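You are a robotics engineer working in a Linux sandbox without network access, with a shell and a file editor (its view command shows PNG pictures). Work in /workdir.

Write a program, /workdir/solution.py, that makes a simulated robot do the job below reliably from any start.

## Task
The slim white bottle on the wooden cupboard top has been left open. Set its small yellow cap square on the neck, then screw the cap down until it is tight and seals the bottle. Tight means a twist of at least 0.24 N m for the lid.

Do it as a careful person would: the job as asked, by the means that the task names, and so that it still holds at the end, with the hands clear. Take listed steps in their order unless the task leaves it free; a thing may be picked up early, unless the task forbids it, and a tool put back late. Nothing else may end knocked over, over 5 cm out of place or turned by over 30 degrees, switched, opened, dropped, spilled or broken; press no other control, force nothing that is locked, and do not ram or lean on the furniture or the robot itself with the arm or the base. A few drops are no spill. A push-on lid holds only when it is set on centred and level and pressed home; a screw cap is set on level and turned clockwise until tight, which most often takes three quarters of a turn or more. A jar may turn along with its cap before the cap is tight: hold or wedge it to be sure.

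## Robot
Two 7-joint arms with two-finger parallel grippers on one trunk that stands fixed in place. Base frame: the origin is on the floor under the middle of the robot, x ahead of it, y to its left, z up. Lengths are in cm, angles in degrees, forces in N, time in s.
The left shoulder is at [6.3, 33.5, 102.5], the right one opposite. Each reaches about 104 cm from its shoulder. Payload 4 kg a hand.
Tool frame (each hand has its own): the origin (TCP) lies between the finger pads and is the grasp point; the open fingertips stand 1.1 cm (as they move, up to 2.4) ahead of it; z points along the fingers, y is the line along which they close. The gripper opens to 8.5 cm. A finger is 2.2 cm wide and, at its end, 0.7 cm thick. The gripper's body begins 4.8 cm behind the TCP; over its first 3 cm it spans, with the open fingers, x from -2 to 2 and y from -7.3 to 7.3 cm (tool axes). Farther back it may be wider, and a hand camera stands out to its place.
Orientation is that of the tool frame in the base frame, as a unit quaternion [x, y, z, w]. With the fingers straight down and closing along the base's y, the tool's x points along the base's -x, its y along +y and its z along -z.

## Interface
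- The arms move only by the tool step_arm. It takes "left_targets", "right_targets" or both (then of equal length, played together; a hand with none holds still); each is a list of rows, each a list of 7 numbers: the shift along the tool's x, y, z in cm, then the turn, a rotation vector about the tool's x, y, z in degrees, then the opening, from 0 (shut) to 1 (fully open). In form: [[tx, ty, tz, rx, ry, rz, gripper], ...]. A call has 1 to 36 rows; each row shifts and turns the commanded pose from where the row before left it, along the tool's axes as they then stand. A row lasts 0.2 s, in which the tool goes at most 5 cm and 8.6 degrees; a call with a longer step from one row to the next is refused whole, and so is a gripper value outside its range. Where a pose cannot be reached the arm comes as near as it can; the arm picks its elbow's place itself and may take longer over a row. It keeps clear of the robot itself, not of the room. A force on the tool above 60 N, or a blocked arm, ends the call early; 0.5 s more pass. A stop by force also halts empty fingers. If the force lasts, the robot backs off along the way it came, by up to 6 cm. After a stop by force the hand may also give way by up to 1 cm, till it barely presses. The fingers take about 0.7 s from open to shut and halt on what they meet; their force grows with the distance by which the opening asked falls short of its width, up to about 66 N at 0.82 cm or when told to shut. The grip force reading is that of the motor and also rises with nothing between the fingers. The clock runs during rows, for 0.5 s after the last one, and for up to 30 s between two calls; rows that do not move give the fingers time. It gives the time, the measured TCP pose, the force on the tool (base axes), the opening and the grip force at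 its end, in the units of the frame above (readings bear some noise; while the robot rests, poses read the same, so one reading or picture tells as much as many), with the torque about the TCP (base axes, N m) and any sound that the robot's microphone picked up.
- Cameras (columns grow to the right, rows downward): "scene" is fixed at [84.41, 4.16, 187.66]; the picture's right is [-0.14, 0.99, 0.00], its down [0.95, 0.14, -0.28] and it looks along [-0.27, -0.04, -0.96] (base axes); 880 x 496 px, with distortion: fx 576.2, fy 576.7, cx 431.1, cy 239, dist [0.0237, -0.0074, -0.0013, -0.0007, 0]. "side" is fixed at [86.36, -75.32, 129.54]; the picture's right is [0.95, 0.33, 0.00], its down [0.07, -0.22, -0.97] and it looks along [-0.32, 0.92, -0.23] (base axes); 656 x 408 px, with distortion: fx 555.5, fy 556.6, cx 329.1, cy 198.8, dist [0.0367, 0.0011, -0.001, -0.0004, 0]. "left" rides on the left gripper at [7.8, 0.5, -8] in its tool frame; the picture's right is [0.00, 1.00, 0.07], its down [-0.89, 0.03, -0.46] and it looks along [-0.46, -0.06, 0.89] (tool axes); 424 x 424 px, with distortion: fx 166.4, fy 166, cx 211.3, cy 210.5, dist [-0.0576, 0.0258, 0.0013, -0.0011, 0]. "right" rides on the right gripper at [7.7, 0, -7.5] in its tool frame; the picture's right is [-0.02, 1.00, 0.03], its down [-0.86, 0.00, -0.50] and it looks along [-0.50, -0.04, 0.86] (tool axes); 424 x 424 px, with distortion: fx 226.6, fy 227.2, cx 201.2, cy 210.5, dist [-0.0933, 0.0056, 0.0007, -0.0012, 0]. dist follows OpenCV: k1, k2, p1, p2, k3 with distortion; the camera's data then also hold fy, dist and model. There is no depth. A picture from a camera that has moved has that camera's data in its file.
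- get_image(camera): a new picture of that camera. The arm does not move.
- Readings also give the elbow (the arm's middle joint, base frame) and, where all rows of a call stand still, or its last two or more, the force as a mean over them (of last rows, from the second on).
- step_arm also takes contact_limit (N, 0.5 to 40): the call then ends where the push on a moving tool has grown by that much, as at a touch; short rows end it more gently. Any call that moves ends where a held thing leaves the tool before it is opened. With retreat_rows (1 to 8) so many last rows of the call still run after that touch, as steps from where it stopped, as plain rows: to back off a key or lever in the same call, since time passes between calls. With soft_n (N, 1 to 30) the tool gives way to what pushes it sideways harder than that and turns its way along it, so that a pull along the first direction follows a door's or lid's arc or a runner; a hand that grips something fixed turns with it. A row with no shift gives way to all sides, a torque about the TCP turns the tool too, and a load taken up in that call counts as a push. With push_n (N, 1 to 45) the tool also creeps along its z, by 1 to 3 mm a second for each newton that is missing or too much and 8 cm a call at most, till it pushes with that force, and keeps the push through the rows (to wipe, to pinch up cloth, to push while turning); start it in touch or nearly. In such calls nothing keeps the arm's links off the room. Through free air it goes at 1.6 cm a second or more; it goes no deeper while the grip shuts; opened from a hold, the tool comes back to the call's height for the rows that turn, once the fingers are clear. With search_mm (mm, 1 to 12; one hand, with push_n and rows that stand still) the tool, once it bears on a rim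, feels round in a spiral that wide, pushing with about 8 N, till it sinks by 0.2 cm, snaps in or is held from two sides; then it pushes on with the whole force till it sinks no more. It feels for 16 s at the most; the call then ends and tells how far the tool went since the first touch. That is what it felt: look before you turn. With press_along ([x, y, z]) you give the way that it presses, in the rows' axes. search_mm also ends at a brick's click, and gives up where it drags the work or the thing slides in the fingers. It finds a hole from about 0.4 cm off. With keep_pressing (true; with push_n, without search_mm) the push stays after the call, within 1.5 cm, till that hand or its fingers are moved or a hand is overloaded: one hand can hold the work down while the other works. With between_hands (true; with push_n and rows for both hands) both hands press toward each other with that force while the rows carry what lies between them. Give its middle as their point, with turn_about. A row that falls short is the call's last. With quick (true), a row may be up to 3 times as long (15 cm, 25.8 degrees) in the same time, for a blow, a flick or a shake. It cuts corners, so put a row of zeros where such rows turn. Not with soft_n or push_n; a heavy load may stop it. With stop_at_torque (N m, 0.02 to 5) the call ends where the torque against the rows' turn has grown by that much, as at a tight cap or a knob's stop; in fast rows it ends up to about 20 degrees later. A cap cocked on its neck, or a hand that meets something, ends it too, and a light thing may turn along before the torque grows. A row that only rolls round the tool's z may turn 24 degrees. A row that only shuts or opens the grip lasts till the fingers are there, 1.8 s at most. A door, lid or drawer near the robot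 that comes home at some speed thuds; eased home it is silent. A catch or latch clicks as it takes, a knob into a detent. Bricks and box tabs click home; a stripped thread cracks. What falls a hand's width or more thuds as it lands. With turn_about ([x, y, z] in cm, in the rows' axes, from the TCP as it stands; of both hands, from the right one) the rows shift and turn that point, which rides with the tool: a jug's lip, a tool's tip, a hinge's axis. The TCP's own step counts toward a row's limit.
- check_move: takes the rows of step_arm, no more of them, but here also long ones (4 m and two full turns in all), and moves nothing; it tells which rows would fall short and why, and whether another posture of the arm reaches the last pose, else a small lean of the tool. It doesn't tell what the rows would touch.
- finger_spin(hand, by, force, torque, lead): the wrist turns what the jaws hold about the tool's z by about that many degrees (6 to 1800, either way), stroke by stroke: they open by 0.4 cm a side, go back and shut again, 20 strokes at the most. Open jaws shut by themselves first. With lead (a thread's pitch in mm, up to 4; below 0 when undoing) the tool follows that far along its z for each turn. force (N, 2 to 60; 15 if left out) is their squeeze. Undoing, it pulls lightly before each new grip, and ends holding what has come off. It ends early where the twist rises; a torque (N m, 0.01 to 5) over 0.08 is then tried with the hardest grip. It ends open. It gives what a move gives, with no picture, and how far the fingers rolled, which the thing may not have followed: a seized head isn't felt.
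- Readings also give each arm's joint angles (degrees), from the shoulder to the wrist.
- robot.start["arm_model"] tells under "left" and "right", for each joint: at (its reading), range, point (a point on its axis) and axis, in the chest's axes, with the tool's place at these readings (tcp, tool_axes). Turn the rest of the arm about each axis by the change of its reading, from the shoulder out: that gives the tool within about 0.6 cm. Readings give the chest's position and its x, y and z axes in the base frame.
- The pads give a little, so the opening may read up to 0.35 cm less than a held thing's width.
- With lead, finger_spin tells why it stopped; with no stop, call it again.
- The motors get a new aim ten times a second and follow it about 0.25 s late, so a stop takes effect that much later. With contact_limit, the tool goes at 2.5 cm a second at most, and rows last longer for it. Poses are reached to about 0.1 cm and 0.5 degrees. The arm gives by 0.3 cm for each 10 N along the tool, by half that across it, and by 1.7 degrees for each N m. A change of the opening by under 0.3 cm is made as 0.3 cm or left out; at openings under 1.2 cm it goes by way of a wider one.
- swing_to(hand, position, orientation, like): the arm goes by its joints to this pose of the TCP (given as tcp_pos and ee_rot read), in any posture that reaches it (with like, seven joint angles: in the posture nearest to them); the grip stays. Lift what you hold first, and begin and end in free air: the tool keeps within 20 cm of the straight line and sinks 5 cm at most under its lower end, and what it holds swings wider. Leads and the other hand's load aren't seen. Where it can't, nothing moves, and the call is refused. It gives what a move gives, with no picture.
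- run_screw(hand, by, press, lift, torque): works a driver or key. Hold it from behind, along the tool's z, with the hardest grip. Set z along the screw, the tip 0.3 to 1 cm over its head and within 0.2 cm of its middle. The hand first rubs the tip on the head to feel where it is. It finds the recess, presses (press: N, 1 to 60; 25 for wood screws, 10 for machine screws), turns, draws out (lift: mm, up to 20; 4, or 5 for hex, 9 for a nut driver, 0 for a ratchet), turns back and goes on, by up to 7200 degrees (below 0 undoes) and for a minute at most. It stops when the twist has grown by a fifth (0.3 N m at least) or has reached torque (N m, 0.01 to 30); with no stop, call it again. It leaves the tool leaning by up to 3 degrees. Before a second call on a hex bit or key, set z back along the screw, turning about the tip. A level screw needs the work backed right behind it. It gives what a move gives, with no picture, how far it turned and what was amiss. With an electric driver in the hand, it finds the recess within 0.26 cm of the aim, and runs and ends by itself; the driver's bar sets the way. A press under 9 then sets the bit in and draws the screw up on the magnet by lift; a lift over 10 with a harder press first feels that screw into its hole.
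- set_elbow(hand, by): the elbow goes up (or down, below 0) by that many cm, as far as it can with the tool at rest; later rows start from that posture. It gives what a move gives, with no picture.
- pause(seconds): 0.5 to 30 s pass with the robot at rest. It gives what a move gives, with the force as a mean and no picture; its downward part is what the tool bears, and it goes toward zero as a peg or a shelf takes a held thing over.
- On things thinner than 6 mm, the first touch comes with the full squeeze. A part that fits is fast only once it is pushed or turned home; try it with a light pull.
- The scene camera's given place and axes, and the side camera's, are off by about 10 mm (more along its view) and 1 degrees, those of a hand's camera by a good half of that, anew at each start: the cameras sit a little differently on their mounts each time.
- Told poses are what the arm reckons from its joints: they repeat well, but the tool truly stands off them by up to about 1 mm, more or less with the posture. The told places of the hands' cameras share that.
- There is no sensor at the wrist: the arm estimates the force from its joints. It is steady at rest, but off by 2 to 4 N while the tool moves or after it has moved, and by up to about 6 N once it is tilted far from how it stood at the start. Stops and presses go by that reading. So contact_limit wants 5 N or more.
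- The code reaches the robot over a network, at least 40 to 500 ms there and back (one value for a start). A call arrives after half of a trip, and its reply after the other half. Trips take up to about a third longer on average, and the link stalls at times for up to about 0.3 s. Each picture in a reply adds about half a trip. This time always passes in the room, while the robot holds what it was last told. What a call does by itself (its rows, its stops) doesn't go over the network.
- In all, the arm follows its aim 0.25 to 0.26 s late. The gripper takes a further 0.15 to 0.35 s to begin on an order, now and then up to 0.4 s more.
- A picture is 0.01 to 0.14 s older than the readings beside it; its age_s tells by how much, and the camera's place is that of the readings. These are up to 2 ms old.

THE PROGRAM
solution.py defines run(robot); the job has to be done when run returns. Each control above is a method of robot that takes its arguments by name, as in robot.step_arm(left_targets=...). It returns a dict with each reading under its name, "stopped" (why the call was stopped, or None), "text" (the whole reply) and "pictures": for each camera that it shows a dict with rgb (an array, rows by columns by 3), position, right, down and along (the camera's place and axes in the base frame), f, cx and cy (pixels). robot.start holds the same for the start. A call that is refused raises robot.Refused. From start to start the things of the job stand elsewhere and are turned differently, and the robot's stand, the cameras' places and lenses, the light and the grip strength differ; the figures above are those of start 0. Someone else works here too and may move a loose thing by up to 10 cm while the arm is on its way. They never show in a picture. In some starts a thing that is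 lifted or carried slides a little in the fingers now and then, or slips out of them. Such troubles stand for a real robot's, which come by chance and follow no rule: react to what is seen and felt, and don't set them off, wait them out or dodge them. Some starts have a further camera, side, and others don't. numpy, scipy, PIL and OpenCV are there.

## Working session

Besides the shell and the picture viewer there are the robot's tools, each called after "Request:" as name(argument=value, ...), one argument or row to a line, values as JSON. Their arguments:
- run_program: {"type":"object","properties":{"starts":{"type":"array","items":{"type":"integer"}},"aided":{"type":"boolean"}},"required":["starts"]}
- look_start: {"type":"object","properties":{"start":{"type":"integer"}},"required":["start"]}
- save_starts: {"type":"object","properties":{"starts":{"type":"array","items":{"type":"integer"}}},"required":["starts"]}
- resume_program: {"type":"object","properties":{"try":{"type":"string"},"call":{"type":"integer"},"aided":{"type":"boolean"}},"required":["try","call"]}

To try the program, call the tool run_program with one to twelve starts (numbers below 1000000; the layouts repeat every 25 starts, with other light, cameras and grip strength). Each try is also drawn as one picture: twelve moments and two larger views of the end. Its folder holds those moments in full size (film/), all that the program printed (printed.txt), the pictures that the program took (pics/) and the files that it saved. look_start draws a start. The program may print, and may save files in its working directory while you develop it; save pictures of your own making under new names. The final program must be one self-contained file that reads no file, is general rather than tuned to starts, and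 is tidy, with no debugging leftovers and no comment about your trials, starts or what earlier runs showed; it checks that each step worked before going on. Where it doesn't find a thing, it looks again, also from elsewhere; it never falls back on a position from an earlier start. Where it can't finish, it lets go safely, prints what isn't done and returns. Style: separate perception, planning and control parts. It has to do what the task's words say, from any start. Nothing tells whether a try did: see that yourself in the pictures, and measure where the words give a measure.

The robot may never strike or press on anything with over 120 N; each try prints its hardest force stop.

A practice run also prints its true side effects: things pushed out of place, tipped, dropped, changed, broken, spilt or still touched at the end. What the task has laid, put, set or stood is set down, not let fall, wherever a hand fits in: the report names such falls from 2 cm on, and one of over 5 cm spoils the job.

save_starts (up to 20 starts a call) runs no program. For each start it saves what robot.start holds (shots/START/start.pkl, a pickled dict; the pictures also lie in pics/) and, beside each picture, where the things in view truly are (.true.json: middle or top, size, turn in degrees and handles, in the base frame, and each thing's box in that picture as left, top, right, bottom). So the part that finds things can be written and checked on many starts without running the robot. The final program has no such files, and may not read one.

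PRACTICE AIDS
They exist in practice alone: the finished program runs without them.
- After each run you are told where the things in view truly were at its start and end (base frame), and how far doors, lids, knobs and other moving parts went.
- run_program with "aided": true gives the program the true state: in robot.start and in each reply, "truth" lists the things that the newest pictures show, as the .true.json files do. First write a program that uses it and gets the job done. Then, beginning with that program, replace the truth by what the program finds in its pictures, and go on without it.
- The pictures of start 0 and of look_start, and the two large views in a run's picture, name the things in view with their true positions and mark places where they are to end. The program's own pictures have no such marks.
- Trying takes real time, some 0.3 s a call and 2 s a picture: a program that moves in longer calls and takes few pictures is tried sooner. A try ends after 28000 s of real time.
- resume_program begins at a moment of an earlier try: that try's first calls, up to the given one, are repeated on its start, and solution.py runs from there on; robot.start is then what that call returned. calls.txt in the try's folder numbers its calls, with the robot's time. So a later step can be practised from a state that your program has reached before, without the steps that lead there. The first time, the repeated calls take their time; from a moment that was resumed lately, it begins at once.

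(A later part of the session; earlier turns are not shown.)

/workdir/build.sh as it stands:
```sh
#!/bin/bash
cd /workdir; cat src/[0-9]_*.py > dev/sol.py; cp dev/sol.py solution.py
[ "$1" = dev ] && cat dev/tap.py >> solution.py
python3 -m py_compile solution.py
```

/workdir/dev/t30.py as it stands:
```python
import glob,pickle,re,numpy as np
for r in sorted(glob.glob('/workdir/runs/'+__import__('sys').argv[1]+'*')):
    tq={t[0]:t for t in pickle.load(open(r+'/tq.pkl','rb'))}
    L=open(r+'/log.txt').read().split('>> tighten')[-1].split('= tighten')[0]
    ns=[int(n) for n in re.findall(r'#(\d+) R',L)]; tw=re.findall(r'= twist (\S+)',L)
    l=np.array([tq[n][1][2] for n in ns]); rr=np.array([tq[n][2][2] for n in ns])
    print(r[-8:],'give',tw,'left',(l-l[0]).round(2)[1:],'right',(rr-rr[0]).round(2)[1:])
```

Request:
run_program(
  starts=[35,63,107,113,126,129,238,239,211,240,241,242],
)

```text
start 35: the program ran to its end; ended at 220 s after 115 calls; force stops 0; side effects: none; picture: runs/052_start35/film.png
truly, at the start (base frame, cm): micellar water bottle middle [77.8, 10.6, 97.4], turned -45.0 degrees; teaspoon middle [56.9, -28.3, 91.4], turned -162.0 degrees; lid middle [71.1, -1.5, 91.6], turned 41.0 degrees; mug middle [67.2, -40.6, 95.5], turned -151.0 degrees
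truly, at the end (base frame, cm): micellar water bottle middle [77.9, 10.5, 97.4], turned -48.0 degrees; lid middle [77.9, 10.5, 103.5], turned 135.0 degrees; lid middle [87.2, 19.2, 98.2], turned -139.0 degrees; lid middle [88.1, 12.5, 98.2], turned -117.0 degrees; oil dropper bottle middle [87.2, 19.2, 94.7], turned -139.0 degrees; oil dropper bottle middle [88.1, 12.5, 94.7], turned -117.0 degrees; scent diffuser mist key middle [84.3, 33.0, 94.4], slid to -0.0 (shut 0.0, open 0.2); scent diffuser lid middle [92.6, 35.5, 103.5], turned to -0.0 degrees (shut 0.0, open 80.0); teaspoon middle [56.9, -28.3, 91.4], turned -162.0 degrees; scent diffuser middle [90.9, 35.6, 95.9], turned -94.0 degrees
truly, parts that move: scent diffuser mist key slides from 0 (shut) to 2 (open) mm: -0 at the start, -0 to -0 on the way, -0 at the end; scent diffuser lid turns from 0 (shut) to 80 (open) degrees: -0 at the start, -0 to -0 on the way, -0 at the end; kettle lid turns from 0 (shut) to 82 (open) degrees: -0 at the start, -0 to -0 on the way, -0 at the end
The cap is tight: 0.47 N m after 274 degrees.
Done: the bottle stands closed in its place.

start 63: the program ran to its end; ended at 241 s after 139 calls; force stops 0; side effects: none; picture: runs/052_start63/film.png
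truly, at the start (base frame, cm): micellar water bottle middle [92.3, 4.5, 97.9], turned 141.0 degrees; teaspoon middle [61.1, -27.3, 92.0], turned 174.0 degrees; lid middle [67.9, -0.4, 92.2], turned 129.0 degrees; mug middle [65.8, -36.6, 96.0], turned -107.0 degrees
truly, at the end (base frame, cm): micellar water bottle middle [92.2, 4.6, 97.9], turned 139.0 degrees; lid middle [92.2, 4.6, 104.0], turned -131.0 degrees; scent diffuser mist key middle [78.4, 34.1, 95.0], slid to -0.0 (shut 0.0, open 0.2); scent diffuser lid middle [86.6, 37.1, 104.1], turned to -0.0 degrees (shut 0.0, open 80.0); scent diffuser middle [84.8, 37.1, 96.5], turned -90.0 degrees; teaspoon middle [61.1, -27.3, 92.0], turned 174.0 degrees; lid middle [102.6, 14.4, 98.7], turned -120.0 degrees; mug middle [65.8, -36.6, 96.0], turned -107.0 degrees; lid middle [103.3, 21.0, 98.7], turned -59.0 degrees; oil dropper bottle middle [102.6, 14.4, 95.3], turned -120.0 degrees; camomile box middle [97.4, 18.8, 146.3], turned -93.0 degrees
truly, parts that move: scent diffuser mist key slides from 0 (shut) to 2 (open) mm: -0 at the start, -0 to -0 on the way, -0 at the end; scent diffuser lid turns from 0 (shut) to 80 (open) degrees: -0 at the start, -0 to -0 on the way, -0 at the end
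The cap is tight: 0.42 N m after 287 degrees.
Done: the bottle stands closed in its place.

start 107: the program ran to its end; ended at 235 s after 118 calls; force stops 0; side effects: none; picture: runs/052_start107/film.png
truly, at the start (base frame, cm): micellar water bottle middle [86.0, -21.0, 96.9], turned 83.0 degrees; teaspoon middle [62.1, -42.7, 91.0], turned -179.0 degrees
truly, at the end (base frame, cm): micellar water bottle middle [86.0, -20.9, 96.9], turned 90.0 degrees; scent diffuser mist key middle [86.2, 17.4, 94.0], slid to -0.0 (shut 0.0, open 0.2); scent diffuser lid middle [94.7, 19.7, 103.1], turned to -0.0 degrees (shut 0.0, open 80.0); scent diffuser middle [92.9, 19.8, 95.5], turned -95.0 degrees; lid middle [86.0, -20.9, 103.0], turned 147.0 degrees
truly, parts that move: scent diffuser mist key slides from 0 (shut) to 2 (open) mm: -0 at the start, -0 to -0 on the way, -0 at the end; scent diffuser lid turns from 0 (shut) to 80 (open) degrees: -0 at the start, -0 to -0 on the way, -0 at the end
The cap is tight: 0.50 N m after 274 degrees.
Done: the bottle stands closed in its place.

start 113: the program ran to its end; ended at 239 s after 121 calls; force stops 0; side effects: none; picture: runs/052_start113/film.png
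truly, at the start (base frame, cm): micellar water bottle middle [92.3, 4.5, 97.9], turned 141.0 degrees; teaspoon middle [61.1, -27.3, 92.0], turned 174.0 degrees; lid middle [67.9, -0.4, 92.2], turned 129.0 degrees; mug middle [65.8, -36.6, 96.0], turned -107.0 degrees; scent diffuser mist key middle [78.4, 34.1, 95.0], slid to -0.0 (shut 0.0, open 0.2)
truly, at the end (base frame, cm): micellar water bottle middle [91.9, 4.8, 97.9], turned 138.0 degrees; lid middle [91.9, 4.8, 104.0], turned -129.0 degrees; scent diffuser mist key middle [78.4, 34.1, 95.0], slid to -0.0 (shut 0.0, open 0.2); scent diffuser lid middle [86.6, 37.1, 104.1], turned to -0.0 degrees (shut 0.0, open 80.0); scent diffuser middle [84.8, 37.1, 96.5], turned -90.0 degrees; teaspoon middle [61.1, -27.3, 92.0], turned 174.0 degrees; lid middle [102.6, 14.4, 98.7], turned -120.0 degrees; mug middle [65.8, -36.6, 96.0], turned -107.0 degrees; lid middle [103.3, 21.0, 98.7], turned -59.0 degrees; oil dropper bottle middle [102.6, 14.4, 95.3], turned -120.0 degrees; camomile box middle [97.4, 18.8, 146.3], turned -93.0 degrees
truly, parts that move: scent diffuser mist key slides from 0 (shut) to 2 (open) mm: -0 at the start, -0 to -0 on the way, -0 at the end; scent diffuser lid turns from 0 (shut) to 80 (open) degrees: -0 at the start, -0 to -0 on the way, -0 at the end
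The cap is tight: 0.47 N m after 272 degrees.
Done: the bottle stands closed in its place.

start 126: the program ran to its end; ended at 243 s after 112 calls; force stops 0; side effects: none; picture: runs/052_start126/film.png
truly, at the start (base frame, cm): micellar water bottle middle [60.0, 2.9, 97.8], turned 115.0 degrees; teaspoon middle [69.5, -26.4, 91.8], turned 162.0 degrees; mug middle [64.4, -42.0, 95.9], turned -63.0 degrees; lid middle [71.6, -1.7, 92.0], turned 58.0 degrees
truly, at the end (base frame, cm): micellar water bottle middle [60.1, 2.8, 97.8], turned 115.0 degrees; lid middle [60.1, 2.8, 103.9], turned 135.0 degrees; lid middle [86.5, 16.7, 98.6], turned -57.0 degrees; lid middle [87.3, 23.2, 98.6], turned -123.0 degrees; oil dropper bottle middle [86.5, 16.7, 95.1], turned -57.0 degrees; oil dropper bottle middle [87.3, 23.2, 95.1], turned -123.0 degrees; scent diffuser mist key middle [81.6, 35.9, 94.8], slid to -0.0 (shut 0.0, open 0.2); scent diffuser lid middle [89.5, 39.5, 103.9], turned to -0.0 degrees (shut 0.0, open 80.0); scent diffuser middle [87.8, 39.3, 96.3], turned -86.0 degrees; teaspoon middle [69.5, -26.4, 91.8], turned 162.0 degrees
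truly, parts that move: scent diffuser mist key slides from 0 (shut) to 2 (open) mm: -0 at the start, -0 to -0 on the way, -0 at the end; scent diffuser lid turns from 0 (shut) to 80 (open) degrees: -0 at the start, -0 to -0 on the way, -0 at the end
The cap is tight: 0.51 N m after 275 degrees.
Done: the bottle stands closed in its place.

start 129: the program ran to its end; ended at 216 s after 143 calls; force stops 0; side effects: none; picture: runs/052_start129/film.png
truly, at the start (base frame, cm): micellar water bottle middle [71.8, -2.4, 98.2], turned -174.0 degrees; lid middle [70.1, -9.2, 92.5], turned 43.0 degrees; mug middle [64.3, -42.1, 96.3], turned -53.0 degrees
truly, at the end (base frame, cm): micellar water bottle middle [71.9, -2.5, 98.2], turned -178.0 degrees; lid middle [71.9, -2.5, 104.3], turned 130.0 degrees; lid middle [90.1, 17.7, 99.0], turned -31.0 degrees; lid middle [91.1, 10.9, 99.0], turned -113.0 degrees; scent diffuser mist key middle [83.1, 30.7, 95.3], slid to -0.0 (shut 0.0, open 0.2); oil dropper bottle middle [90.1, 17.7, 95.6], turned -31.0 degrees; oil dropper bottle middle [91.1, 10.9, 95.6], turned -113.0 degrees; scent diffuser lid middle [91.2, 33.9, 104.4], turned to -0.0 degrees (shut 0.0, open 80.0); scent diffuser middle [89.4, 33.9, 96.8], turned -89.0 degrees; teaspoon middle [71.3, -28.8, 92.3], turned -178.0 degrees
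truly, parts that move: scent diffuser mist key slides from 0 (shut) to 2 (open) mm: -0 at the start, -0 to -0 on the way, -0 at the end; scent diffuser lid turns from 0 (shut) to 80 (open) degrees: -0 at the start, -0 to -0 on the way, -0 at the end
The cap is tight: 0.53 N m after 276 degrees.
Done: the bottle stands closed in its place.

start 238: the program ran to its end; ended at 284 s after 156 calls; force stops 0; side effects: none; picture: runs/052_start238/film.png
truly, at the start (base frame, cm): micellar water bottle middle [92.3, 4.5, 97.9], turned 141.0 degrees; teaspoon middle [61.1, -27.3, 92.0], turned 174.0 degrees
truly, at the end (base frame, cm): micellar water bottle middle [92.4, 4.5, 97.9], turned 140.0 degrees; lid middle [92.4, 4.5, 104.0], turned -129.0 degrees; scent diffuser mist key middle [78.4, 34.1, 95.0], slid to -0.0 (shut 0.0, open 0.2); scent diffuser lid middle [86.6, 37.1, 104.1], turned to -0.0 degrees (shut 0.0, open 80.0); scent diffuser middle [84.8, 37.1, 96.5], turned -90.0 degrees; teaspoon middle [61.1, -27.3, 92.0], turned 174.0 degrees; lid middle [102.6, 14.4, 98.7], turned -120.0 degrees; mug middle [65.8, -36.6, 96.0], turned -107.0 degrees; lid middle [103.3, 21.0, 98.7], turned -59.0 degrees; oil dropper bottle middle [102.6, 14.4, 95.3], turned -120.0 degrees; camomile box middle [97.4, 18.8, 146.3], turned -93.0 degrees
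truly, parts that move: scent diffuser mist key slides from 0 (shut) to 2 (open) mm: -0 at the start, -0 to -0 on the way, -0 at the end; scent diffuser lid turns from 0 (shut) to 80 (open) degrees: -0 at the start, -0 to -0 on the way, -0 at the end
The cap is tight: 0.49 N m after 275 degrees.
Done: the bottle stands closed in its place.

start 239: the program ran to its end; ended at 167 s after 102 calls; force stops 0; side effects: none; picture: runs/052_start239/film.png
truly, at the start (base frame, cm): micellar water bottle middle [68.2, -1.0, 98.0], turned 8.0 degrees; teaspoon middle [54.1, -35.3, 92.1], turned -174.0 degrees; lid middle [76.1, 10.7, 98.8], turned -120.0 degrees; oil dropper bottle middle [76.1, 10.7, 95.4], turned -120.0 degrees; lid middle [77.8, 5.2, 98.8], turned -125.0 degrees; lid middle [70.3, -8.4, 92.3], turned 54.0 degrees; oil dropper bottle middle [77.8, 5.2, 95.4], turned -125.0 degrees
truly, at the end (base frame, cm): micellar water bottle middle [68.4, -1.1, 98.0], turned -2.0 degrees; lid middle [68.4, -1.1, 104.1], turned 129.0 degrees; lid middle [76.1, 10.7, 98.8], turned -120.0 degrees; lid middle [77.8, 5.2, 98.8], turned -125.0 degrees; oil dropper bottle middle [76.1, 10.7, 95.4], turned -120.0 degrees; oil dropper bottle middle [77.8, 5.2, 95.4], turned -125.0 degrees; scent diffuser mist key middle [82.7, 24.1, 95.1], slid to -0.0 (shut 0.0, open 0.2); scent diffuser lid middle [91.1, 26.2, 104.2], turned to -0.0 degrees (shut 0.0, open 80.0); scent diffuser middle [89.4, 26.4, 96.6], turned -96.0 degrees; teaspoon middle [54.1, -35.3, 92.1], turned -174.0 degrees
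truly, parts that move: scent diffuser mist key slides from 0 (shut) to 2 (open) mm: -0 at the start, -0 to -0 on the way, -0 at the end; scent diffuser lid turns from 0 (shut) to 80 (open) degrees: -0 at the start, -0 to -0 on the way, -0 at the end
The cap is tight: 0.55 N m after 283 degrees.
Done: the bottle stands closed in its place.

start 211: the program ran to its end; ended at 222 s after 103 calls; force stops 0; side effects: none; picture: runs/052_start211/film.png
truly, at the start (base frame, cm): micellar water bottle middle [87.5, -18.7, 97.5], turned 22.0 degrees; mug middle [59.4, -49.0, 95.6], turned -104.0 degrees; teaspoon middle [65.3, -39.8, 91.6], turned 146.0 degrees; lid middle [70.7, -20.7, 91.8], turned 74.0 degrees
truly, at the end (base frame, cm): micellar water bottle middle [87.5, -18.7, 97.5], turned 27.0 degrees; scent diffuser mist key middle [87.3, 21.1, 94.6], slid to -0.0 (shut 0.0, open 0.2); scent diffuser lid middle [95.6, 23.6, 103.7], turned to -0.0 degrees (shut 0.0, open 80.0); lid middle [96.1, 6.4, 98.3], turned -64.0 degrees; lid middle [94.8, 0.7, 98.3], turned -48.0 degrees; scent diffuser middle [93.9, 23.7, 96.1], turned -93.0 degrees; oil dropper bottle middle [96.1, 6.4, 94.9], turned -64.0 degrees; oil dropper bottle middle [94.8, 0.7, 94.9], turned -48.0 degrees; lid middle [87.5, -18.7, 103.6], turned 180.0 degrees
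truly, parts that move: scent diffuser mist key slides from 0 (shut) to 2 (open) mm: -0 at the start, -0 to -0 on the way, -0 at the end; scent diffuser lid turns from 0 (shut) to 80 (open) degrees: -0 at the start, -0 to -0 on the way, -0 at the end
The cap is tight: 0.52 N m after 273 degrees.
Done: the bottle stands closed in its place.

start 240: the program ran to its end; ended at 224 s after 117 calls; force stops 0; side effects: none; picture: runs/052_start240/film.png
truly, at the start (base frame, cm): micellar water bottle middle [84.3, 4.1, 98.4], turned 20.0 degrees; teaspoon middle [66.4, -18.1, 92.5], turned 157.0 degrees
truly, at the end (base frame, cm): micellar water bottle middle [84.3, 4.0, 98.4], turned 14.0 degrees; lid middle [84.3, 4.0, 104.5], turned 160.0 degrees; scent diffuser mist key middle [73.8, 43.3, 95.5], slid to -0.0 (shut 0.0, open 0.2); teaspoon middle [66.4, -18.1, 92.5], turned 157.0 degrees; scent diffuser lid middle [81.6, 47.2, 104.6], turned to -0.0 degrees (shut 0.0, open 80.0); mint tea box middle [96.2, 18.6, 144.3], turned 2.0 degrees; scent diffuser middle [79.8, 47.0, 97.0], turned -83.0 degrees; lid middle [101.2, 26.3, 99.2], turned -111.0 degrees; mug middle [66.6, -38.1, 96.5], turned -54.0 degrees; lid middle [99.8, 33.0, 99.2], turned -68.0 degrees; oil dropper bottle middle [101.2, 26.3, 95.8], turned -111.0 degrees
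truly, parts that move: scent diffuser mist key slides from 0 (shut) to 2 (open) mm: -0 at the start, -0 to -0 on the way, -0 at the end; scent diffuser lid turns from 0 (shut) to 80 (open) degrees: -0 at the start, -0 to -0 on the way, -0 at the end; kettle lid turns from 0 (shut) to 82 (open) degrees: -0 at the start, -0 to -0 on the way, -0 at the end
The cap is tight: 0.46 N m after 277 degrees.
Done: the bottle stands closed in its place.

start 241: the program ran to its end; ended at 232 s after 147 calls; force stops 0; side effects: none; picture: runs/052_start241/film.png
truly, at the start (base frame, cm): micellar water bottle middle [78.2, 10.4, 97.2], turned 29.0 degrees; teaspoon middle [67.8, -22.3, 91.3], turned -165.0 degrees; mug middle [62.0, -34.8, 95.3], turned -146.0 degrees; lid middle [75.8, 2.5, 91.5], turned 121.0 degrees
truly, at the end (base frame, cm): micellar water bottle middle [78.2, 10.3, 97.2], turned 29.0 degrees; lid middle [78.2, 10.3, 103.3], turned -147.0 degrees; lid middle [93.5, 12.9, 98.0], turned -49.0 degrees; lid middle [93.8, 19.5, 98.0], turned -103.0 degrees; scent diffuser mist key middle [77.5, 38.5, 94.3], slid to -0.0 (shut 0.0, open 0.2); oil dropper bottle middle [93.5, 12.9, 94.6], turned -49.0 degrees; scent diffuser lid middle [85.4, 42.2, 103.4], turned to -0.0 degrees (shut 0.0, open 80.0); oil dropper bottle middle [93.8, 19.5, 94.6], turned -103.0 degrees; teaspoon middle [67.8, -22.3, 91.3], turned -165.0 degrees; scent diffuser middle [83.6, 42.1, 95.8], turned -85.0 degrees; mug middle [62.0, -34.8, 95.3], turned -146.0 degrees
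truly, parts that move: scent diffuser mist key slides from 0 (shut) to 2 (open) mm: -0 at the start, -0 to -0 on the way, -0 at the end; scent diffuser lid turns from 0 (shut) to 80 (open) degrees: -0 at the start, -0 to -0 on the way, -0 at the end; kettle lid turns from 0 (shut) to 82 (open) degrees: -0 at the start, -0 to -0 on the way, -0 at the end; kettle switch turns from 0 (shut) to 14 (open) degrees: 0 at the start, 0 to 0 on the way, 0 at the end
The cap is tight: 0.44 N m after 273 degrees.
Done: the bottle stands closed in its place.

start 242: the program ran to its end; ended at 186 s after 106 calls; force stops 0; side effects: none; picture: runs/052_start242/film.png
truly, at the start (base frame, cm): micellar water bottle middle [81.1, 9.2, 97.6], turned -48.0 degrees; teaspoon middle [57.8, -28.1, 91.7], turned 133.0 degrees; mug middle [54.2, -39.4, 95.7], turned -63.0 degrees; lid middle [63.9, -5.0, 91.9], turned 102.0 degrees; scent diffuser mist key middle [77.7, 34.0, 94.7], slid to -0.0 (shut 0.0, open 0.2)
truly, at the end (base frame, cm): micellar water bottle middle [81.2, 9.2, 97.6], turned -48.0 degrees; lid middle [81.2, 9.2, 103.7], turned -162.0 degrees; scent diffuser mist key middle [77.7, 34.0, 94.7], slid to -0.0 (shut 0.0, open 0.2); scent diffuser lid middle [85.9, 37.0, 103.8], turned to -0.0 degrees (shut 0.0, open 80.0); scent diffuser middle [84.1, 37.0, 96.2], turned -90.0 degrees; teaspoon middle [57.8, -28.1, 91.7], turned 133.0 degrees; lid middle [100.8, 14.0, 98.4], turned -65.0 degrees; mug middle [54.2, -39.4, 95.7], turned -63.0 degrees; lid middle [102.1, 19.5, 98.4], turned -80.0 degrees; oil dropper bottle middle [100.8, 14.0, 95.0], turned -65.0 degrees; camomile box middle [96.7, 18.7, 146.0], turned -93.0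 degrees; mint tea box middle [97.0, 6.9, 146.0], turned -95.0 degrees; scent diffuser plug middle [104.6, 28.0, 102.5], turned -90.0 degrees; oil dropper bottle middle [102.1, 19.5, 95.0], turned -80.0 degrees
truly, parts that move: scent diffuser mist key slides from 0 (shut) to 2 (open) mm: -0 at the start, -0 to -0 on the way, -0 at the end; scent diffuser lid turns from 0 (shut) to 80 (open) degrees: -0 at the start, -0 to -0 on the way, -0 at the end; kettle lid turns from 0 (shut) to 82 (open) degrees: -0 at the start, -0 to -0 on the way, -0 at the end
The cap is tight: 0.39 N m after 273 degrees.
Done: the bottle stands closed in its place.
```

```bash
cd /workdir && python3 dev/t30.py 052 2>&1 | tail -14; ./build.sh && wc -l solution.py && grep -n "open(\|pickle\|truth\|TEST\|import os" solution.py; cat src/1_perception.py | head -330
```

```text
start107 give ['0.24', '0.50', '-0.03'] left [ 0.   -0.28 -0.52 -0.05] right [ 0.    0.23  0.44 -0.14]
start113 give ['0.42', '0.52', '0.05'] left [ 0.   -0.45 -0.55 -0.12] right [0.   0.43 0.58 0.04]
start126 give ['0.42', '0.51', '-0.03'] left [ 0.   -0.43 -0.54  0.04] right [-0.01  0.39  0.46 -0.06]
start129 give ['0.14', '0.53', '-0.08'] left [ 0.01 -0.15 -0.5   0.09] right [ 0.01  0.11  0.48 -0.12]
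start211 give ['0.35', '0.52', '-0.06'] left [-0.02 -0.25 -0.45  0.06] right [-0.01  0.37  0.58 -0.13]
start238 give ['0.12', '0.49', '-0.00'] left [ 0.05 -0.18 -0.51 -0.03] right [ 0.    0.06  0.44 -0.04]
start239 give ['0.39', '0.55', '-0.06'] left [ 0.02 -0.36 -0.53  0.11] right [-0.04  0.42  0.51 -0.08]
start240 give ['0.46', '-0.08'] left [-0.01 -0.5   0.17] right [ 0.    0.39 -0.06]
start241 give ['0.45', '0.00'] left [-0.02 -0.5  -0.04] right [-0.02  0.41 -0.03]
start242 give ['0.53', '0.13'] left [-0.06 -0.59 -0.25] right [-0.04  0.56  0.1 ]
_start35 give ['0.47', '-0.00'] left [ 0.   -0.65 -0.06] right [ 0.02  0.33 -0.04]
_start63 give ['0.19', '0.49', '0.07'] left [-0.02 -0.18 -0.5  -0.17] right [0.01 0.19 0.49 0.04]
1639 solution.py
# ------------------------------------------------------------------------------------------------
# Perception
# ------------------------------------------------------------------------------------------------

CAP_SHAPE = revolve([(CAP_RADIUS, -CAP_HEIGHT / 2), (CAP_RADIUS - 0.03, CAP_HEIGHT / 2 - 0.2),
                     (CAP_RADIUS - 0.2, CAP_HEIGHT / 2)])
BODY_SHAPE = revolve([(2.2, 0.0), (BOTTLE_RADIUS, 0.5), (BOTTLE_RADIUS, 8.8), (2.1, 9.6),
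                      (NECK_RADIUS, 11.2)])
NECK_SHAPE = revolve([(NECK_RADIUS, 11.2), (NECK_RADIUS, BOTTLE_HEIGHT)])
MOUTH_SHAPE = revolve([(NECK_RADIUS, BOTTLE_HEIGHT)])
OPEN_BOTTLE = (BODY_SHAPE, NECK_SHAPE)
CAPPED_BOTTLE = (BODY_SHAPE, CAP_SHAPE + (BOTTLE_HEIGHT + 0.25) * UP)
FAINT_YELLOW, CLEAR_YELLOW = 0.1, 0.2
SEARCH_X, SEARCH_Y, SEARCH_Z = (46.0, 104.0), (-45.0, 45.0), (84.0, 98.0)


@dataclass
class Cap:
    """The cap's middle, and the direction from there to its closed end."""
    middle: np.ndarray
    axis: np.ndarray

    @property
    def upright(self):
        return self.axis[2] > 0.7


@dataclass
class Worktop:
    """The cupboard top. Its front edge is x = a + b y, its right end y = a + b x, for pairs (a, b)."""
    height: float
    front: np.ndarray
    end: np.ndarray
    clutter: np.ndarray = None

    def depth_of(self, points):
        return points[..., 0] - self.front[0] - self.front[1] * points[..., 1]

    def inset_of(self, points):
        return points[..., 1] - self.end[0] - self.end[1] * points[..., 0]


def lies_on_side(axis):
    return abs(axis[2]) < 0.7


def rest_height(axis):
    return CAP_RADIUS if lies_on_side(axis) else CAP_HEIGHT / 2


def along(shape, axis):
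    return shape @ rotation(turn_between(UP, axis)).T


class View:
    """A picture from a hand's camera, with the camera's corrected place and axes."""

    def __init__(self, picture, position, axes):
        self.picture, self.position, self.axes = picture, position, axes
        self.rgb = cv2.GaussianBlur(np.asarray(picture["rgb"], np.float32), (0, 0), 0.7)
        self.focal = np.array([picture["f"], picture.get("fy", picture["f"])])
        self.centre = np.array([picture["cx"], picture["cy"]])
        self.distortion = np.array(picture.get("dist", np.zeros(5)), float)
        self.clear = np.pad(np.ones(np.subtract(self.rgb.shape[:2], 2), np.float32), 1)

    def cover(self, parts):
        """Mark what some convex parts hide."""
        for part in parts:
            cv2.fillConvexPoly(self.clear, cv2.convexHull(self.project(part).round().astype(np.int32)), 0)

    def project(self, points):
        local = (points - self.position) @ self.axes
        depth = np.maximum(local[..., 2], 1e-2)
        x, y = np.clip(local[..., 0] / depth, -5, 5), np.clip(local[..., 1] / depth, -5, 5)
        k1, k2, p1, p2, k3 = self.distortion
        r2 = np.minimum(x * x + y * y, 2.5)
        gain = 1 + r2 * (k1 + r2 * (k2 + r2 * k3))
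        u = x * gain + 2 * p1 * x * y + p2 * (r2 + 2 * x * x)
        v = y * gain + 2 * p2 * x * y + p1 * (r2 + 2 * y * y)
        return np.stack([u, v], -1) * self.focal + self.centre

    def read(self, image, points):
        """The image's values where the points appear; zero where they are out of sight."""
        return sample(image * self.clear, self.project(points))

    def shows(self, points):
        return self.read(1, points) > 0.5

    def colours(self):
        """Warm (red and green) and blue levels of each pixel, as multiples of the wood's."""
        warm, blue = self.rgb[..., :2].mean(axis=2) + 4, self.rgb[..., 2] + 4
        spots = lattice(np.arange(56, 95), np.arange(-25, 30), [np.mean(SEARCH_Z)])
        warms, blues = self.read(warm, spots), self.read(blue, spots)
        excess = warms - blues
        wood = excess > 0.5 * np.percentile(excess[excess > 0], 90) if np.any(excess > 0) else None
        if wood is None:
            return warm / warm.mean(), blue / blue.mean()
        level = np.median(warms[wood])
        return warm / level, blue / (level * np.median(blues[wood] / warms[wood]))

    def tones(self):
        """Brightness and hue, in which any two things are likely to differ."""
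        warm, blue = np.log(np.add(self.colours(), 0.2))
        return np.dstack([warm, 2 * (warm - blue)])

    def yellowness(self):
        """Zero on the wood, lit or shaded; above zero on the cap, just below on other things."""
        warm, blue = self.colours()
        return np.maximum((warm - blue) / (warm + 0.15), -0.1)

    def cap_tones(self):
        """Yellowness and brightness by the light round about, which leaves edges where they are."""
        warm, blue = self.colours()
        light = cv2.GaussianBlur(warm, (0, 0), 6) + 0.1
        return np.dstack([np.maximum((warm - blue) / light, -0.1), 0.5 * warm / light])

    def paleness(self):
        """From 0 on the wood to 1 on things that are neither wood-coloured nor dark."""
        warm, blue = self.colours()
        return np.clip((blue / warm - 1.1) / 0.5, 0, 1) * np.clip((blue - 0.7) / 0.3, 0, 1)


def sample(image, pixels):
    if image.ndim == 3:
        return np.stack([sample(channel, pixels) for channel in cv2.split(image)], -1)
    return ndimage.map_coordinates(image, [pixels[..., 1], pixels[..., 0]], order=1, mode="nearest")


def contrast(image, pixels, steps):
    """How much a grey image falls across some pixels, or how much a coloured one changes there."""
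    fall = sample(image, pixels - steps) - sample(image, pixels + steps)
    return np.linalg.norm(fall, axis=-1) if image.ndim == 3 else fall


def outline(view, corners, count=80):
    """Even stations round a convex body's outline, as mixes of its corners, and their normals."""
    pixels = view.project(corners)
    first = cv2.convexHull(pixels.astype(np.float32), returnPoints=False).ravel()
    second = np.roll(first, -1)
    sides = pixels[second] - pixels[first]
    lengths = np.linalg.norm(sides, axis=1) + 1e-9
    ends = np.cumsum(lengths)
    stations = (np.arange(count) + 0.5) / count * ends[-1]
    side = np.searchsorted(ends, stations)
    share = (ends[side] - stations) / lengths[side]
    mix = np.zeros((count, len(corners)))
    mix[np.arange(count), first[side]] += share
    mix[np.arange(count), second[side]] += 1 - share
    return mix, sides[side][:, ::-1] * [1, -1] / lengths[side, None]


def find_edges(image, pixels, normals, reach):
    """Where the contrast peaks along each normal, and how strong it is there."""
    offsets = np.arange(-reach, reach + 0.01, 0.25)
    profile = contrast(image, pixels[:, None] + offsets[:, None] * normals[:, None], normals[:, None])
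    best, strength = profile.argmax(axis=1), profile.max(axis=1)
    weight = np.maximum(profile - 0.6 * strength[:, None], 0)
    weight *= np.abs(offsets - offsets[best, None]) <= 1.5
    shift = (weight * offsets).sum(axis=1) / (weight.sum(axis=1) + 1e-9)
    strength[(best == 0) | (best == len(offsets) - 1)] = 0
    return pixels + shift[:, None] * normals, strength


def fit_outline(layers, shape, guess, spread, search, bare=None):
    """Fit a body's outline to the edges in some images.

    layers holds (view, image) pairs; the body stands out there by a contrast of about 1.
    shape(parameters) gives the corners of its convex parts; the first three parameters shift it.
    spread is how far each parameter is likely off the guess, search how far to shift at first.
    bare(points) tells which points of the guessed body nothing is in the way of.
    Returns the parameters and the share of the outline that lies on an edge.
    """
    def trace(parameters):
        traces, parts = [], shape(parameters)
        for (view, image), (index, part) in itertools.product(layers, enumerate(parts)):
            mix, normals = outline(view, part)
            keep = view.shows(mix @ part)
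            for other in parts if index else []:
                hull = cv2.convexHull(view.project(other).astype(np.float32))
                keep &= [cv2.pointPolygonTest(hull, pixel, True) < 0.3 for pixel in view.project(mix @ part)]
            if bare is not None:
                keep &= bare(mix @ shape(guess)[index])
            traces.append((view, image, index, mix[keep], normals[keep]))
        return traces

    def misses(parameters, traces, edges):
        """In pixels. The last parameter is by how much all edges lie outside the outline."""
        parts = shape(parameters[:-1])
        return np.concatenate([((view.project(mix @ parts[index]) - edge) * normals).sum(axis=1)
                               for (view, _, index, mix, normals), edge in zip(traces, edges)]) + parameters[-1]

    def softened(miss, scale):
        return np.sign(miss) * np.sqrt(np.log1p((miss / scale) ** 2))

    guess = np.asarray(guess, float)
    shifts = lattice(*(np.linspace(-s, s, 17 if s else 1) for s in search))
    score = -0.5 * ((shifts / np.maximum(search, 1e-6)) ** 2).sum(axis=1)
    for view, image, index, mix, normals in trace(guess):
        pixels = view.project(mix @ shape(guess)[index] + shifts[:, None])
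        score += np.clip(contrast(image, pixels, 2 * normals), -0.5, 0.5).sum(axis=1)
    expected, spread = np.append(guess, 0), np.append(spread, 0.5)
    parameters = expected.copy()
    parameters[:3] += shifts[np.argmax(score)]

    for reach in (6, 4, 3, 3):
        traces, parts = trace(parameters[:-1]), shape(parameters[:-1])
        edges, strengths = zip(*(find_edges(image, view.project(mix @ parts[index]), normals, reach)
                                 for view, image, index, mix, normals in traces))
        trust = np.clip((np.concatenate(strengths) - 0.06) / 0.1, 0, 1)
        parameters = parameters + least_squares(
            lambda change: np.append(0.6 * trust * softened(misses(parameters + change, traces, edges), reach / 4),
                                     (parameters + change - expected) / spread),
            np.zeros(len(parameters))).x
    on_edge = (np.abs(misses(parameters, traces, edges)) < 1) & (trust > 0.3)
    return parameters[:-1], on_edge.sum() / max(len(on_edge), 1)


def pad_shape(opening, side):
    """Corners of one finger's pad, in the tool frame."""
    tip, arc = fingertip_reach(opening), np.radians([0, 30, 60, 90])
    rim = [*zip(0.63 + 0.45 * np.sin(arc), 0.45 - 0.45 * np.cos(arc)), (1.08, 3.6)]
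    return np.array([[sign * x, side * (opening / 2 + depth), tip - back]
                     for x, back in rim for sign in (-1, 1) for depth in (0, 0.67)])


def gripper_parts(opening):
    """The convex parts of the gripper that stand in its own camera's view, in the tool frame."""
    half, tip = opening / 2, fingertip_reach(opening)
    finger = [(1.1, half, tip), (1.1, half + 0.9, tip), (1.1, half, tip - 4), (1.4, half + 1.9, tip - 3.4)]
    links = [(2, half, tip - 4), (2, half + 1.6, tip - 3.8), (1.6, half + 3.2, tip - 5.2), (2, 0.6, -7),
             (2, 0.6, -10), (2, half + 3.2, -10)]
    palm = [(2, -1, -4.8), (2, 4, -4.8), (3.8, -1, -9), (3.8, 4, -9)]
    return [np.array([(sign * x, side * y, z) for x, y, z in part for sign in (-1, 1)])
            for part in (finger, links, palm) for side in (-1, 1)]


def find_mount_error(views, opening):
    """The turn and shift that put a camera where it sees its own open fingers from.

    The views are given in the tool frame, and so is the result. Unclear views correct nothing.
    """
    def stands_free(points):
        return fingertip_reach(opening) - points[:, 2] < np.where(points[:, 0] > 0, 0.9, 3.0)

    pads, eye = [pad_shape(opening, side) for side in (-1, 1)], views[0].position
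    layers = [(view, (view.rgb[..., 2] - 2 * view.rgb[..., 0]) / 120) for view in views]
    error, support = fit_outline(
        layers, lambda p: [(pad + p[:3] - eye) @ rotation(p[3:]) + eye for pad in pads],
        np.zeros(6), [0.6] * 3 + [0.3] * 3, [1.7] * 3, stands_free)
    return (rotation(error[3:]), -error[:3]) if support > 0.4 else (np.eye(3), np.zeros(3))


def cap_spots(top, ruled_out):
    """The places on the top where the cap's middle may be."""
    spots = lattice(np.arange(*SEARCH_X, 0.4), np.arange(*SEARCH_Y, 0.4), [top.height + 1.1])
    for place in ruled_out:
        spots = spots[level_distance(spots, place) > 2]
    return spots[top.depth_of(spots) > -1]


def spot_cap(view, spots):
    """The spot that looks most like a cap-sized yellow patch, and how much it does."""
    yellow, sight = view.yellowness(), unit(spots - view.position)
    down = unit(np.cross(sight, view.axes[:, 0]))
    right = np.cross(down, sight)

    def ring(radius):
        return np.sort([view.read(yellow, spots + radius * (np.cos(a) * right + np.sin(a) * down))
                        for a in np.radians(range(0, 360, 45))], axis=0)

    likeness = ring(0.6).mean(axis=0) - np.maximum(ring(2.4)[-2], ring(4.0)[-2]).clip(0)
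    return spots[np.argmax(likeness)], likeness.max()


def fit_cap(view, table, spot, axis):
    """A cap that rests on the top near a spot, and the share of its outline that is seen."""
    sight, corners = spot - view.position, along(CAP_SHAPE, axis)
    middle = view.position + sight * (table + rest_height(axis) - view.position[2]) / sight[2]
    fit, support = fit_outline([(view, view.cap_tones())], lambda p: [corners @ rotation(p[3] * UP).T + p[:3]],
                               np.append(middle, 0), [1.5, 1.5, 0.001, 20], [1.6, 1.6, 0])
    return Cap(fit[:3], rotation(fit[3] * UP) @ axis), support


def find_cap(view, table, expected):
    """The cap, if it rests on the top about as expected; else None."""
    cap, support = fit_cap(view, table, expected.middle, expected.axis)
    yellow = np.percentile(view.read(view.yellowness(), cap.middle + 0.8 * along(CAP_SHAPE, cap.axis)), 60)
    in_place = level_distance(cap.middle, expected.middle) < 1.5
    return cap if in_place and support > 0.3 and yellow > FAINT_YELLOW else None


def closedness(view, cap):
    """Evidence that the cap's axis points to its closed end: the open end has a dark part within its rim."""
    facing, warm = unit(view.position - cap.middle) @ cap.axis, view.colours()[0]
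    end, spokes = cap.middle + np.sign(facing) * CAP_HEIGHT / 2 * cap.axis, along(revolve([(1, 0)]), cap.axis)
    inside, rim = (view.read(warm, end + np.multiply.outer(radii, spokes))
                   for radii in ([0.3, 0.55, 0.8], [1.0, 1.15, 1.3]))
    dark, bright = np.percentile(inside, [7, 93])
    evenness = dark / (min(bright, np.percentile(rim.max(axis=0), 70)) + 1e-9)
    return facing * np.clip(evenness - 0.78, -0.15, 0.15)


def find_cap_lie(views, top, near):
    """The cap as it rests on the top near a place, on either end or on its side; or None."""
    steps, sightings = np.linspace(-2.4, 2.4, 13), []
    for view in views:
        spot, likeness = spot_cap(view, lattice(near[0] + steps, near[1] + steps, [top.height + 1.1]))
        if likeness > FAINT_YELLOW:
            sightings.append((view, spot))
    if len(sightings) < 2:
        return None
    sightings.sort(key=lambda sighting: unit(sighting[0].position - sighting[1])[2])
    steep, spot = sightings[-1]
    sideways, _ = max((fit_cap(steep, top.height, spot, level_direction(heading)) for heading in range(0, 180, 30)),
                      key=lambda fit: fit[1])

    def assess(axis):
        caps, supports = zip(*(fit_cap(view, top.height, spot, axis) for view, spot in sightings))
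        evidence = sum(closedness(view, cap) for (view, _), cap in zip(sightings, caps))
        merit = sum(supports) + (0 if lies_on_side(axis) else 2 * abs(evidence) - 0.2)
        return merit / len(caps), Cap(caps[-1].middle, np.copysign(1, evidence) * caps[-1].axis)

    merit, cap = max(assess(UP), assess(sideways.axis), key=lambda lie: lie[0])
    return cap if merit > 0.55 else None


def shows_cap_on(view, foot):
    """Whether the view is yellow where the bottle's mouth is."""
    return np.median(view.read(view.yellowness(), revolve([(0.5, BOTTLE_HEIGHT)]) + foot)) > FAINT_YELLOW
```

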